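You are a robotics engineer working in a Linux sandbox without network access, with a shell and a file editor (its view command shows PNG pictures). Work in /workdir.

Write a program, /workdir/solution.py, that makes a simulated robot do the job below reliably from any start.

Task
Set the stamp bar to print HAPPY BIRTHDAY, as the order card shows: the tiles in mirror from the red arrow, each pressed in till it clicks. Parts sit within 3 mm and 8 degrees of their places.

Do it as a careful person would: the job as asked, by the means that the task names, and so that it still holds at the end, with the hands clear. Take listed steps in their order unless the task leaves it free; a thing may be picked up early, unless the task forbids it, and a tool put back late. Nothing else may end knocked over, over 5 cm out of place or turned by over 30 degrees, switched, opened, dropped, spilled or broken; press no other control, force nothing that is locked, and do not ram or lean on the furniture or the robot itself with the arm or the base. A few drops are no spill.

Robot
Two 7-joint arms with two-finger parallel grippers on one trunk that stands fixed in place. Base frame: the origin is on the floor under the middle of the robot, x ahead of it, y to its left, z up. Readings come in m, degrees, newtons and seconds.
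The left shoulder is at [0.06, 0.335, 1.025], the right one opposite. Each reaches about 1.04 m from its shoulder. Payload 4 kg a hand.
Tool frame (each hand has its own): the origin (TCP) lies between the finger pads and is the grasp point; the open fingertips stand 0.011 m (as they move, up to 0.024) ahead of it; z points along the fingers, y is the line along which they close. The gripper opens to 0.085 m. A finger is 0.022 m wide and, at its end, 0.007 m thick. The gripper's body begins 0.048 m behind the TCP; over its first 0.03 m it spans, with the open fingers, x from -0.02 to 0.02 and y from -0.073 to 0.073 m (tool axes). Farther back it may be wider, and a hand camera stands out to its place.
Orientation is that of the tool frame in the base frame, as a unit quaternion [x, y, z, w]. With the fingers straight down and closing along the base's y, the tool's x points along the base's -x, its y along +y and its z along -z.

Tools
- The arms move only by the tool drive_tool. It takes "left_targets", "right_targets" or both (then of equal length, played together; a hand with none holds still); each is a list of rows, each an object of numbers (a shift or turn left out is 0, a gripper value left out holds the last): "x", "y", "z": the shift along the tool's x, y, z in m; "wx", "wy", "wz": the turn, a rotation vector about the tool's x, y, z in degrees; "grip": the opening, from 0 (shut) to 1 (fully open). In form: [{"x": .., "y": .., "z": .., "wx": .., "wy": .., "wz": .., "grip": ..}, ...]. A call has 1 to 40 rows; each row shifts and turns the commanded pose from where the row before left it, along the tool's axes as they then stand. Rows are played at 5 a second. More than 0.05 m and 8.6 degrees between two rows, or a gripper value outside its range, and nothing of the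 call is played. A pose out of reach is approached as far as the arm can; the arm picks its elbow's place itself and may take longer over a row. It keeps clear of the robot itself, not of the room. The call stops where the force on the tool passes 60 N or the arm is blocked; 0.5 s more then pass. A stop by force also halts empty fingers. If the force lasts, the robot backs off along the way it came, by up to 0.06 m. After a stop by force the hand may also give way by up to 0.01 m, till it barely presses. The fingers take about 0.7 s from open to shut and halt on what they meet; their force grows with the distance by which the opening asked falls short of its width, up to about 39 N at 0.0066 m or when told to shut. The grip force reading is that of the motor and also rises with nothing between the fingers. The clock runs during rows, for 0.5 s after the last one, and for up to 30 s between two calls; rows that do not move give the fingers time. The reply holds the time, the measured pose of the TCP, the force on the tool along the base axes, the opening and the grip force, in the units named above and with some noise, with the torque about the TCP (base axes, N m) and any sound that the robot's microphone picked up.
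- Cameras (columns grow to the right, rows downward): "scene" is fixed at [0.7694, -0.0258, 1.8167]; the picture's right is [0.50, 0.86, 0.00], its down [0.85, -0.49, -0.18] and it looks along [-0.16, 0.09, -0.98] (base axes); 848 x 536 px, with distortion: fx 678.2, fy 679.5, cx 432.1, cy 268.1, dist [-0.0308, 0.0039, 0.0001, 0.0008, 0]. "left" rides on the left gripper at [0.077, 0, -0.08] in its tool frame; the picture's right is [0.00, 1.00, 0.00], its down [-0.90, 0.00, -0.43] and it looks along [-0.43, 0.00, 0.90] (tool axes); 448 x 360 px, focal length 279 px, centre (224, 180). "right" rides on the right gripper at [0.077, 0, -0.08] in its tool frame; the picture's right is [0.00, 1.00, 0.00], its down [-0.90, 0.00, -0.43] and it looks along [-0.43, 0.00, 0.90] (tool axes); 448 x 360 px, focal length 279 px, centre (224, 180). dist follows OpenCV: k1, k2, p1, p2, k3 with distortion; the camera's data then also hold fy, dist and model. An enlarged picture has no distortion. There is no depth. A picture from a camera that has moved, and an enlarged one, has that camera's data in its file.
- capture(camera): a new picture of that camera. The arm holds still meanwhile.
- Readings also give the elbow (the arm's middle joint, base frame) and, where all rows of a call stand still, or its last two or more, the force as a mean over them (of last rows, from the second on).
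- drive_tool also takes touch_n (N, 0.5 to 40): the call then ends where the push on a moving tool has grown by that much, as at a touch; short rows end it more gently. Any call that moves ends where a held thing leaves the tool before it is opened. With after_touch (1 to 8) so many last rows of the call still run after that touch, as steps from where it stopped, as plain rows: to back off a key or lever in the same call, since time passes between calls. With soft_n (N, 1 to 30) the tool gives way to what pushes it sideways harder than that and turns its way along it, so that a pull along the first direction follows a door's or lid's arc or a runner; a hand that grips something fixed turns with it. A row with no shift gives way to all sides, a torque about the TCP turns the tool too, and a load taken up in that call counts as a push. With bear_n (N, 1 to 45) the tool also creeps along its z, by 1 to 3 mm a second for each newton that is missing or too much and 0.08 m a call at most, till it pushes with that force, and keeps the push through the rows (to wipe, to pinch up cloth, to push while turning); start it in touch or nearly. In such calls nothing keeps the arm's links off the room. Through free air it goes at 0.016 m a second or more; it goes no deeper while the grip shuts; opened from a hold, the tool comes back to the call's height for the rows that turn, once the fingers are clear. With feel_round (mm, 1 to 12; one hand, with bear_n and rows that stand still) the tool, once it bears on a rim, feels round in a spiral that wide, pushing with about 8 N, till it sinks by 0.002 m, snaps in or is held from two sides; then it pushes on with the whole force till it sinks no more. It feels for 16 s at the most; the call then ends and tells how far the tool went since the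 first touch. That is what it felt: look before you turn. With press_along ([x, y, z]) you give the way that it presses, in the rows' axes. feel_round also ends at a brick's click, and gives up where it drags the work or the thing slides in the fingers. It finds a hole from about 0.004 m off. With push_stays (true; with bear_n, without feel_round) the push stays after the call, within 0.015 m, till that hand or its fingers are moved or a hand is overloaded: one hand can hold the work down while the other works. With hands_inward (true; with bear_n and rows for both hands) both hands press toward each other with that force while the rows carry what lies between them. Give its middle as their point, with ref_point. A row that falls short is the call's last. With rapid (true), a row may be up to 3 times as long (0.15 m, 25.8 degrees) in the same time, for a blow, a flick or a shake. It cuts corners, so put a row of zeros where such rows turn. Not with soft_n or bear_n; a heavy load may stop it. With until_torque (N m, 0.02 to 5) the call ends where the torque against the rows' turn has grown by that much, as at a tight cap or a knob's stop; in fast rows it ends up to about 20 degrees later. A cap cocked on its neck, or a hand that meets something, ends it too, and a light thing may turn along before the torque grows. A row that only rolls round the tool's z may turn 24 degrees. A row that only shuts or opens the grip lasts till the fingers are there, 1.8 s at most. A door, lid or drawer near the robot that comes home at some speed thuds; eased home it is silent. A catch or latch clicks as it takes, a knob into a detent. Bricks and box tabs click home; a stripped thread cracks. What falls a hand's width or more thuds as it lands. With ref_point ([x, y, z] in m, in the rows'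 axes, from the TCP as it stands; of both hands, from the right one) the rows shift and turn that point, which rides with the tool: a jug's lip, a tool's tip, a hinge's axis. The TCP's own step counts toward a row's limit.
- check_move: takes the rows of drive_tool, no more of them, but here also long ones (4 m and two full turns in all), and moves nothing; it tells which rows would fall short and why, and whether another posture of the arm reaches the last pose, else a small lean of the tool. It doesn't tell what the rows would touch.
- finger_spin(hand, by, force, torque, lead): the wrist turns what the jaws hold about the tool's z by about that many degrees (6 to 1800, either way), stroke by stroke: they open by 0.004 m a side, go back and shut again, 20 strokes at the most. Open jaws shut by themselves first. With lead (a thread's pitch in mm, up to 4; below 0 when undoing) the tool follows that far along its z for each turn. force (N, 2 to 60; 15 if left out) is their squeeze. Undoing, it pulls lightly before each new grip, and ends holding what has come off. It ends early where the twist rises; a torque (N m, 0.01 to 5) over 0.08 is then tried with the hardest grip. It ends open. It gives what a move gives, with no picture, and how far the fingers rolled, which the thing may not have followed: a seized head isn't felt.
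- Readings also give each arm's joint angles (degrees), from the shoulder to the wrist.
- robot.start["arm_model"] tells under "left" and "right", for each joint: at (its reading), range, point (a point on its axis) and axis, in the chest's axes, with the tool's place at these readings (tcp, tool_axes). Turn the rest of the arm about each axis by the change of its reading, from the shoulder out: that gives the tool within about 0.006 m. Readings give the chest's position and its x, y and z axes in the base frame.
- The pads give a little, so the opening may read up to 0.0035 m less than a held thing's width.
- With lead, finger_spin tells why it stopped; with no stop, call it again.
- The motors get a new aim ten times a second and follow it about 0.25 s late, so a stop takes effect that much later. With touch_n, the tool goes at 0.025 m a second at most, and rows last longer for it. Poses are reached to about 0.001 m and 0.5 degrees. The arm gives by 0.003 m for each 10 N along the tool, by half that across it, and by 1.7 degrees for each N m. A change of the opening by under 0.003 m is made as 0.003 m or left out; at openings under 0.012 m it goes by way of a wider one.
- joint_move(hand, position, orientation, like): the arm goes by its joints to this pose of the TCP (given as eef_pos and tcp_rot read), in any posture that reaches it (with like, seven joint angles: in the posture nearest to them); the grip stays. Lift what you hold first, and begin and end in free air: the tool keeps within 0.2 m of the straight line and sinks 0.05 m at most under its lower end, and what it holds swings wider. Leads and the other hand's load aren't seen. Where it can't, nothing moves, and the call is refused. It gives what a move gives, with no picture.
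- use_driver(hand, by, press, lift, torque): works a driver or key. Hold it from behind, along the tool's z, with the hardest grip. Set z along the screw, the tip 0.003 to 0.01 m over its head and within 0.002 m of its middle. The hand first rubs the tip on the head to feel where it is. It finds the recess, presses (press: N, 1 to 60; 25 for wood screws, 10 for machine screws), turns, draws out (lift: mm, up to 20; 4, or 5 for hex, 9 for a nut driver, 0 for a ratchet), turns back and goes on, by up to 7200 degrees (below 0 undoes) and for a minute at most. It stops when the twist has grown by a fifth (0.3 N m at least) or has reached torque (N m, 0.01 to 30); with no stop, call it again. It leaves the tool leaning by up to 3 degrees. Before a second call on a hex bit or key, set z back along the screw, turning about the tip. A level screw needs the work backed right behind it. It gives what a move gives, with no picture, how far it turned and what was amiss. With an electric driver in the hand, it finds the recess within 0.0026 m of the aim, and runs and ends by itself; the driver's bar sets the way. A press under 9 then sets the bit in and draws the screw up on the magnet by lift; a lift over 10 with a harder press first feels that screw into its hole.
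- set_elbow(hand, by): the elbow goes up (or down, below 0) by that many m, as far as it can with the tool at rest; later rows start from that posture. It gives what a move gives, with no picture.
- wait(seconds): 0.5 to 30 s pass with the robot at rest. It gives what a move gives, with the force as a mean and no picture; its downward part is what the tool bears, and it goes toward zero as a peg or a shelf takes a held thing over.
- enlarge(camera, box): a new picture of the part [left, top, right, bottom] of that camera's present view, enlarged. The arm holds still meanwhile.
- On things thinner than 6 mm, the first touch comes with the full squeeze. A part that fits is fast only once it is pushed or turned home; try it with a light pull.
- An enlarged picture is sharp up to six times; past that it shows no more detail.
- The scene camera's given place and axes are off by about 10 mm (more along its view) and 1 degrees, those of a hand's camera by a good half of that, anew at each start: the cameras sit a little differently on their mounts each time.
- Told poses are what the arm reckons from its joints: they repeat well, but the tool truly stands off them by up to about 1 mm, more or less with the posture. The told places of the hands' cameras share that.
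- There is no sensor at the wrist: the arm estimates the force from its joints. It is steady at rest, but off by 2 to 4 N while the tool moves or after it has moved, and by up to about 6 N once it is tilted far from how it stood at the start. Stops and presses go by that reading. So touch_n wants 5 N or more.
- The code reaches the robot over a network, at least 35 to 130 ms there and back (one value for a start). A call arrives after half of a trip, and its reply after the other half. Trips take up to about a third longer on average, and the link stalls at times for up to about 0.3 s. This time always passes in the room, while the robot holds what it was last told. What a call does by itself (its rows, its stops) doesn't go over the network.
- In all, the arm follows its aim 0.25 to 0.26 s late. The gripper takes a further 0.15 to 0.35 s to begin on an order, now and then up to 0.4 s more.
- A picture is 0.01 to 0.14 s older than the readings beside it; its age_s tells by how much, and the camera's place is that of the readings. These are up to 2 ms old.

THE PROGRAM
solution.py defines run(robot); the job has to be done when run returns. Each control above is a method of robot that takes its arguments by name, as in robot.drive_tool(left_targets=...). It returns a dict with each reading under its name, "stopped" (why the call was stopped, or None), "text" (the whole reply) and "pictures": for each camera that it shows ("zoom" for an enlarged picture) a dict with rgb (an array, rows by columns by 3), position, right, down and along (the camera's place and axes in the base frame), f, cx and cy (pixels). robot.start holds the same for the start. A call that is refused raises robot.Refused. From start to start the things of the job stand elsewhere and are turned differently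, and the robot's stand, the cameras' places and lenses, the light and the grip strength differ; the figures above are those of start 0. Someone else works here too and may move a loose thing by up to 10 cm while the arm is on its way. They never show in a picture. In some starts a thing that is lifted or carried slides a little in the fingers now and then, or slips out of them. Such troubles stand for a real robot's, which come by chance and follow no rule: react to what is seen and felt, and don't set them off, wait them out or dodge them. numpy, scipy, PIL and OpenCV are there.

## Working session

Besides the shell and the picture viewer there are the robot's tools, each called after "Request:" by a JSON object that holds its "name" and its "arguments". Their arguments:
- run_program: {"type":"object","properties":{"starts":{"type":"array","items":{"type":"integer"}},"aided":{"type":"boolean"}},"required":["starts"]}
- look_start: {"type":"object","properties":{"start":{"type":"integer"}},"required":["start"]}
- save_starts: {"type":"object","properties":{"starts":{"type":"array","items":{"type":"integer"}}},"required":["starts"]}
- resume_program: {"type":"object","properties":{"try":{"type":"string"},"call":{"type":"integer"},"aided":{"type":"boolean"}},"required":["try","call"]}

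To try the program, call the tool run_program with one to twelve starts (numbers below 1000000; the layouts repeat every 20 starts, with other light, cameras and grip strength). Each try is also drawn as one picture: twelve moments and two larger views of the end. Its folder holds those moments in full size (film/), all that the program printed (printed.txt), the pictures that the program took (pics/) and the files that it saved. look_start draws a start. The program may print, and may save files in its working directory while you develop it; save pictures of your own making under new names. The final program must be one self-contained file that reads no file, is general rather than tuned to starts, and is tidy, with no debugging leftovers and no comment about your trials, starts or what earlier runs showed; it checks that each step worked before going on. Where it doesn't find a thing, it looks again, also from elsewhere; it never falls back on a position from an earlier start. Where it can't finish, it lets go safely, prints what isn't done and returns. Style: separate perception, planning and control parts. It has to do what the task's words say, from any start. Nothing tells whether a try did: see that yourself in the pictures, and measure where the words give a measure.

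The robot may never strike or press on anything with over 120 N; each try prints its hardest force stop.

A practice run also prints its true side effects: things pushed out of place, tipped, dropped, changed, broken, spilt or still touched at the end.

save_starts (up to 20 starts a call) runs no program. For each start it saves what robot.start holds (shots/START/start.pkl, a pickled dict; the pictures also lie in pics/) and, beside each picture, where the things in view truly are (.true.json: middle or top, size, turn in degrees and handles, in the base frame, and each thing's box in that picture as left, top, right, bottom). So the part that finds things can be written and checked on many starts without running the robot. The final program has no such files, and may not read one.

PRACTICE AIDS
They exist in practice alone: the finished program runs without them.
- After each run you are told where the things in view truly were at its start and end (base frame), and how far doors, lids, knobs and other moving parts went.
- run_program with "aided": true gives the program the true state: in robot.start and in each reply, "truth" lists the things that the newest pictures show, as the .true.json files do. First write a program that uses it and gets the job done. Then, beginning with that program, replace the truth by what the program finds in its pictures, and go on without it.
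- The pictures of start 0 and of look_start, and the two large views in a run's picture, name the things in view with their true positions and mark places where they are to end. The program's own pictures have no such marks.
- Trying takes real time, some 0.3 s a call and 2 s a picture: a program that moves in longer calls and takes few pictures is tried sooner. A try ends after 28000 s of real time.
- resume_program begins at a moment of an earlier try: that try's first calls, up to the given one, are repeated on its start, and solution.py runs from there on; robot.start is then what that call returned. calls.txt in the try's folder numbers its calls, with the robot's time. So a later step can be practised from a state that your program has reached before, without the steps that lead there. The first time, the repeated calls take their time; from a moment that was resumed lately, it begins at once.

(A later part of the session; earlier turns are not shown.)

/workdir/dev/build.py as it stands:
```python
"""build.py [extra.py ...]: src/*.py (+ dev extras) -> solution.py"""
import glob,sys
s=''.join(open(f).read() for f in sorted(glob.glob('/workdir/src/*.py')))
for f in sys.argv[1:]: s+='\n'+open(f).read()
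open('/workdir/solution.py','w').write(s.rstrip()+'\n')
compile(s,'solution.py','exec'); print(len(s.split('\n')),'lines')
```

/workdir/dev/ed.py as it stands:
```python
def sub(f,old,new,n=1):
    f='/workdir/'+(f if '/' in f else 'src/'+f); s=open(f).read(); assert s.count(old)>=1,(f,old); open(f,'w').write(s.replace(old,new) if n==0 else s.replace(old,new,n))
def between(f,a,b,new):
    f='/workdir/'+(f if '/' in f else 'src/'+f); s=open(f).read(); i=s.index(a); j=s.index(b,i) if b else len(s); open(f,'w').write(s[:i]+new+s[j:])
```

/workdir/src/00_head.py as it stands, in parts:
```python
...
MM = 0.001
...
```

```bash
cd /workdir && wc -l src/*.py && cat src/20_arm.py
```

```text
   169 src/00_head.py
   252 src/10_views.py
   181 src/11_bar.py
   557 src/12_tiles.py
    65 src/13_cloud.py
   115 src/14_table.py
   192 src/20_arm.py
   342 src/21_grasps.py
   271 src/30_control.py
   288 src/40_scout.py
   346 src/41_setter.py
  2778 total
# =============================================================================
# Planning: where an arm reaches and where it has room
# =============================================================================

SHOULDER = np.array([0.06, 0.335, 1.025])      # the left one
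UPPER_ARM, FOREARM, WRIST_TO_TCP = 0.421, 0.314, 0.310
ROW_SHIFT, ROW_TURN = 0.046, 8.0
TRAVEL_ROOM = 0.020                            # kept on the way, beyond each part's own margin
TIGHT_ROOM = 0.008                             # will do where no way has more
FAR = 0.03                                     # more room than this is of no interest


def posture(side, tools, swivel=30.0):
    """For tool poses: wrist, elbow, the wrist's bend and its roll. swivel swings the elbow outward."""
    shoulder = SHOULDER * [1.0, side, 1.0]
    wrist = tools[..., :3, 3] - WRIST_TO_TCP * tools[..., :3, 2]
    span = np.linalg.norm(wrist - shoulder, axis=-1, keepdims=True)
    line = (wrist - shoulder) / span
    up = unit(Z - line * line[..., 2:])
    swing = np.cos(np.radians(swivel)) * up + np.sin(np.radians(swivel)) * side * np.cross(up, line)
    along = np.minimum((span ** 2 + UPPER_ARM ** 2 - FOREARM ** 2) / (2.0 * span), UPPER_ARM)
    elbow = shoulder + along * line + np.sqrt(UPPER_ARM ** 2 - along ** 2) * swing
    x, y, z = np.einsum("...i,...ij->j...", unit(wrist - elbow), tools[..., :3, :3])
    return wrist, elbow, np.degrees(np.arccos(np.clip(z, -1.0, 1.0))), np.degrees(np.arctan2(-y, x))


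def tilt_of(tools):
    return np.degrees(np.arccos(np.clip(-tools[..., 2, 2], -1.0, 1.0)))


def strain(side, tools, roll_limit=162.0):
    """A cost that grows as tool poses near the end of the arm's reach; infinite beyond it."""
    wrist, _, bend, roll = posture(side, tools)
    span = np.linalg.norm(wrist - SHOULDER * [1.0, side, 1.0], axis=-1)
    spare = np.stack([(0.728 - span) / 0.035, (span - 0.30) / 0.06, (113.0 - bend) / 8.0, (bend - 18.0) / 20.0,
                      (roll_limit - np.abs(roll)) / 20.0, (wrist[..., 0] - 0.17) / 0.06,
                      (0.45 + side * wrist[..., 1]) / 0.1, (64.0 - tilt_of(tools)) / 5.0])
    return np.where(spare.min(axis=0) > 0.0, 3.0 * (np.clip(1.0 - spare, 0.0, 1.0) ** 2).sum(axis=0), np.inf)


def bodies_of_hand(opening, held=None):
    """The hand's parts as (pose in the tool's frame, box, rounding, margin wanted); the fingers come first."""
    half = opening / 2.0 / MM
    rows = []
    for way in (1.0, -1.0):
        rows += [([-8.5, way * (half + 2.5), -16], [8.5, way * (half + 4.5), 21], 2.5, 0),
                 ([-7.5, way * half, -20], [7.5, way * (half + 13), 16], 0, 0)]
    rows += [([-15, -half - 33, -50], [15, half + 33, -18], 0, 4),          # knuckles
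             ([-20, -68, -95], [20, 68, -48], 0, 6),                        # palm
             ([30, -22, -125], [100, 22, -72], 0, 8),                       # camera
             ([-55, -16, -127], [-30, 16, -78], 0, 8),
             ([30, -47, -171], [76, 47, -137], 0, 8),
             ([0, 0, -290], [0, 0, -115], 42, 8),                           # wrist
             ([0, 0, -310], [0, 0, -310], 56, 8)]
    bodies = [(np.eye(4), np.sort([a, b], axis=0) * MM, rounding * MM, margin * MM) for a, b, rounding, margin in rows]
    return bodies + [(held, box, 0.0, -8 * MM) for box in (TILE_BODY, TILE_FOOT) if held is not None]


class Obstacles:
    """The table, and points on everything that stands on it."""

    def __init__(self, table, without=None, with_bar=True):
        known, rough = table.known_points(without, with_bar), table.cloud[table.cloud[:, 2] > table.z + 7 * MM]
        rough = rough[~without.touches(rough)] if without else rough
        heights = rough[:, 2] - table.z
        rough[heights < 0.016, 2] = np.minimum(rough[heights < 0.016, 2], table.z + 0.012)
        doubt = np.select([heights < 0.016, heights < 0.045], [7 * MM, 4 * MM], 0.0)    # stereo swells low things
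        self.points, self.doubt = np.vstack([known, rough]), np.append(np.zeros(len(known)), doubt)
        self.floor, self.tree = table.z, cKDTree(self.points)

    def gaps(self, poses, box, rounding):
        """Least distance to a rounded box at each of the poses, as far as that is of interest."""
        gaps = (poses[:, 2, :3] @ corners(box).T).min(axis=1) + poses[:, 2, 3] - self.floor
        middles = poses[:, :3, :3] @ box.mean(axis=0) + poses[:, :3, 3]
        radius = np.linalg.norm(box[1] - box[0]) / 2.0 + rounding + FAR + 0.01
        for k, near in enumerate(self.tree.query_ball_point(middles, radius)):
            if near:
                local = (self.points[near] - poses[k, :3, 3]) @ poses[k, :3, :3]
                gaps[k] = min(gaps[k], (box_distance(box, local) + self.doubt[near]).min())
        return gaps - rounding

    def room(self, side, tools, bodies):
        """Least room beyond its margin that any of the bodies or the forearm has, at each tool pose."""
        tools = np.reshape(tools, (-1, 4, 4))
        rooms = [self.gaps(tools @ pose, box, rounding) - margin for pose, box, rounding, margin in bodies]
        for swivel in (10.0, 60.0):
            wrist, elbow, _, _ = posture(side, tools, swivel)
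            forearm = wrist + np.linspace(0.1, 1.0, 8)[:, None, None] * (elbow - wrist)
            rooms.append(self.tree.query(forearm, distance_upper_bound=0.1)[0].min(axis=0) - 0.055)
        return np.minimum(np.min(rooms, axis=0), FAR)


def lean_and_yaw(tool):
    """Tool axes as a turn about the vertical, and a lean (a rotation vector) that follows it."""
    lean = unit(np.cross(-Z, tool[:3, 2])) * np.radians(tilt_of(tool))
    upright = rotation(-lean) @ tool[:3, :3]
    return lean, np.degrees(np.arctan2(-upright[1, 0], -upright[0, 0]))


def leg(start, goal, extra_turns=0, fineness=1.0):
    """Tool poses, a row or less apart, along the straight way to the goal."""
    (lean, yaw), (last_lean, last_yaw) = lean_and_yaw(start), lean_and_yaw(goal)
    turn = (last_yaw - yaw + 180.0) % 360.0 - 180.0 + 360.0 * extra_turns
    shift = goal[:3, 3] - start[:3, 3]
    swing = np.degrees(np.linalg.norm(last_lean - lean))
    sweep = np.sqrt(turn ** 2 + swing ** 2 + abs(turn) * swing * np.linalg.norm(last_lean + lean) / 2.0)
    count = max(1, int(np.ceil(fineness * max(np.linalg.norm(shift) / ROW_SHIFT, sweep / ROW_TURN))))
    return [pose_of(start[:3, 3] + s * shift, rotation(lean + s * (last_lean - lean)) @ fingers_down(yaw + s * turn))
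            for s in np.arange(1, count + 1) / count]


def backed(tool, distance):
    return shifted(tool, -distance * tool[:3, 2])


def via_points(start, goal, floor, wary, areas):
    """Ever more roundabout ways: each as the poses before its main leg and those after it.

    The first ways have their main leg, in which the hand turns, low over one of the areas.
    The wary lowest heights are left out for all but short moves.
    """
    def by_way_of(tool, z, area, back):
        free = backed(tool, back)
        raised = shifted(free, max(z - free[2, 3], 0.0) * Z)
        return [free, raised, pose_of([*np.clip(free[:2, 3], *area), raised[2, 3]], tool[:3, :3])]

    distance, angle = gap_between(start, goal)
    heights = floor + np.array([0.0, 0.085, 0.11, 0.14, 0.18, 0.23, 0.28, 0.33])[min(wary, 6) * int(distance > 0.1):]
    preferred = itertools.product([0.0], areas if distance > 0.05 or angle > 30.0 else [], heights[:3])
    for back, area, z in [*preferred, *itertools.product((0.0, 0.06), [(-np.inf, np.inf)], heights)]:
        yield by_way_of(start, z, area, back), by_way_of(goal, z, area, back)[::-1]
    chance = np.random.default_rng(0)
    for _ in range(150):
        ends = []
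        for tool in (start, goal):
            near = backed(tool, chance.uniform(0.0, 0.1))
            place = near[:3, 3] + chance.uniform([-0.16, -0.12, 0.0], [0.04, 0.12, 0.14])
            ends.append([near, pose_of(place, fingers_down(lean_and_yaw(tool)[1]))][:chance.integers(3)])
        yield ends[0], ends[1][::-1]


def way_through(stops, extra_turns=(), fineness=1.0):
    """Tool poses along straight legs from stop to stop; extra_turns are those of the first legs."""
    legs = zip(stops, stops[1:], itertools.chain(extra_turns, itertools.repeat(0)))
    return [pose for a, b, turns in legs if not np.allclose(a, b) for pose in leg(a, b, turns, fineness)] or stops[-1:]


def is_clear(side, stops, extra_turns, obstacles, bodies, room):
    """Whether a way has room all along; near its ends, only about as much is asked as these have themselves."""
    tools = np.array([stops[0], *way_through(stops, extra_turns, 3.0)])
    rooms = obstacles.room(side, tools, bodies)
    apart = np.linalg.norm(tools[:, None, :3, 3] - tools[[0, -1], :3, 3], axis=2)
    return (rooms >= np.minimum((rooms[[0, -1]] + 0.2 * apart).min(axis=1) - 1.5 * MM, room)).all()


def routes(side, start, roll, goal, obstacles, bodies, wary=0, areas=()):
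    """Clear ways to the goal, each a list of tool poses a row apart; roll is the wrist's at the start.

    First come ways that the arm is reckoned to manage. That reckoning fails near a straight wrist, so others follow.
    """
    def reachable(stops, extra_turns):
        tools = np.array([start, *way_through(stops, extra_turns)])
        rolls = np.unwrap([roll, *posture(side, tools[1:])[3]], period=360.0)
        stuck = ~np.isfinite(strain(side, tools, np.inf))
        return (np.abs(rolls).max() < max(172.0, np.abs(rolls[:2]).max() + 4.0) and abs(rolls[-1]) < 180.0
                and not stuck[np.argmin(stuck):].any())

    def clear_ways(likely, room):
        for before, after in via_points(start, goal, obstacles.floor, wary, areas):
            stops = [start, *before, *after, goal]
            for turns in ([0] * len(before) + [extra] for extra in (0, -1, 1)):
                if reachable(stops, turns) == likely and is_clear(side, stops, turns, obstacles, bodies, room):
                    yield way_through(stops, turns)

    yield from itertools.islice(clear_ways(True, TRAVEL_ROOM), 8 + len(areas))
    yield from itertools.islice(clear_ways(False, TRAVEL_ROOM), 18)
    yield from itertools.islice(clear_ways(True, TIGHT_ROOM), 6)


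def ways_out(side, start, place, obstacles, bodies):
    """Clear ways up to a place that end with the fingers down. They roll this way and that, to suit any posture."""
    chance = np.random.default_rng(0)
    for attempt in range(300):
        free = backed(start, chance.uniform(0.0, 0.1))
        raised = shifted(free, chance.uniform([-0.08, -0.08, 0.0], [0.04, 0.08, 0.2]))
        first, second = chance.uniform(-170.0, 170.0, 2) * min(attempt / 4.0, 1.0)
        rolled = raised @ pose_of(np.zeros(3), about(Z, first))
        stops = [start, free, raised, rolled, pose_of(place, fingers_down(lean_and_yaw(rolled)[1] + second))]
        if is_clear(side, stops, (), obstacles, bodies, TRAVEL_ROOM if attempt < 200 else TIGHT_ROOM):
            yield way_through(stops)
```

```bash
cd /workdir && cat dev/t.py
```

```text
exec(open('/workdir/dev/lib.py').read())
run='runs/030_start203'; T=table_of(run+'/state491.pkl'); start,roll,tp,ht=pickle.load(open('/tmp/c203.pkl','rb'))
tile=Tile(tp,'D',1.1,True); held=Grasp(ht,.032,0,False); O=Obstacles(T)
p=Planner(T,tile,11,[]).plan_held(1.0,held); g=hovering(p.goal.place(T)@held.tool,False)
print([O.room(1,backed(start,b),held.bodies)[0].round(4) for b in np.arange(0,.05,.005)])
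c=time.process_time()
for w in itertools.islice(routes(1.0,start,roll,g,O,held.bodies,0,T.turning_areas()),4):
    w=np.array(w); print(round(time.process_time()-c),len(w),w[:,2,3].max().round(3),O.room(1,w,held.bodies).min().round(4))
```

```bash
cd /workdir && python - <<'E'
exec(open('/workdir/dev/ed.py').read())
p='/workdir/src/20_arm.py'
s=open(p).read()
a="""    return (rooms >= np.minimum((rooms[[0, -1]] + 0.2 * apart).min(axis=1) - 1.5 * MM, room)).all()
"""
b="""    asked = rooms[[0, -1]] - 1.5 * MM + 0.2 * np.maximum(apart - 0.015, 0.0)
    return (rooms >= np.minimum(asked.min(axis=1), room)).all()
"""
assert a in s
open(p,'w').write(s.replace(a,b))
E
time python dev/t.py
```

```text
[np.float64(0.0179), np.float64(0.0179), np.float64(0.0179), np.float64(0.0183), np.float64(0.0198), np.float64(0.0221), np.float64(0.0252), np.float64(0.0287), np.float64(0.0298), np.float64(0.0298)]
1 16 0.942 0.0252
1 18 0.992 0.0252
1 20 1.042 0.0252
2 22 1.092 0.0252
real	0m3.808s
user	0m3.539s
sys	0m0.146s
```

```bash
cd /workdir && python dev/build.py dev/rec.py dev/x4.py && wc -l solution.py && df -h /workdir | tail -1
```

```text
2863 lines
2862 solution.py
/dev/vda        252G  9.8G   72G  13% /
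```

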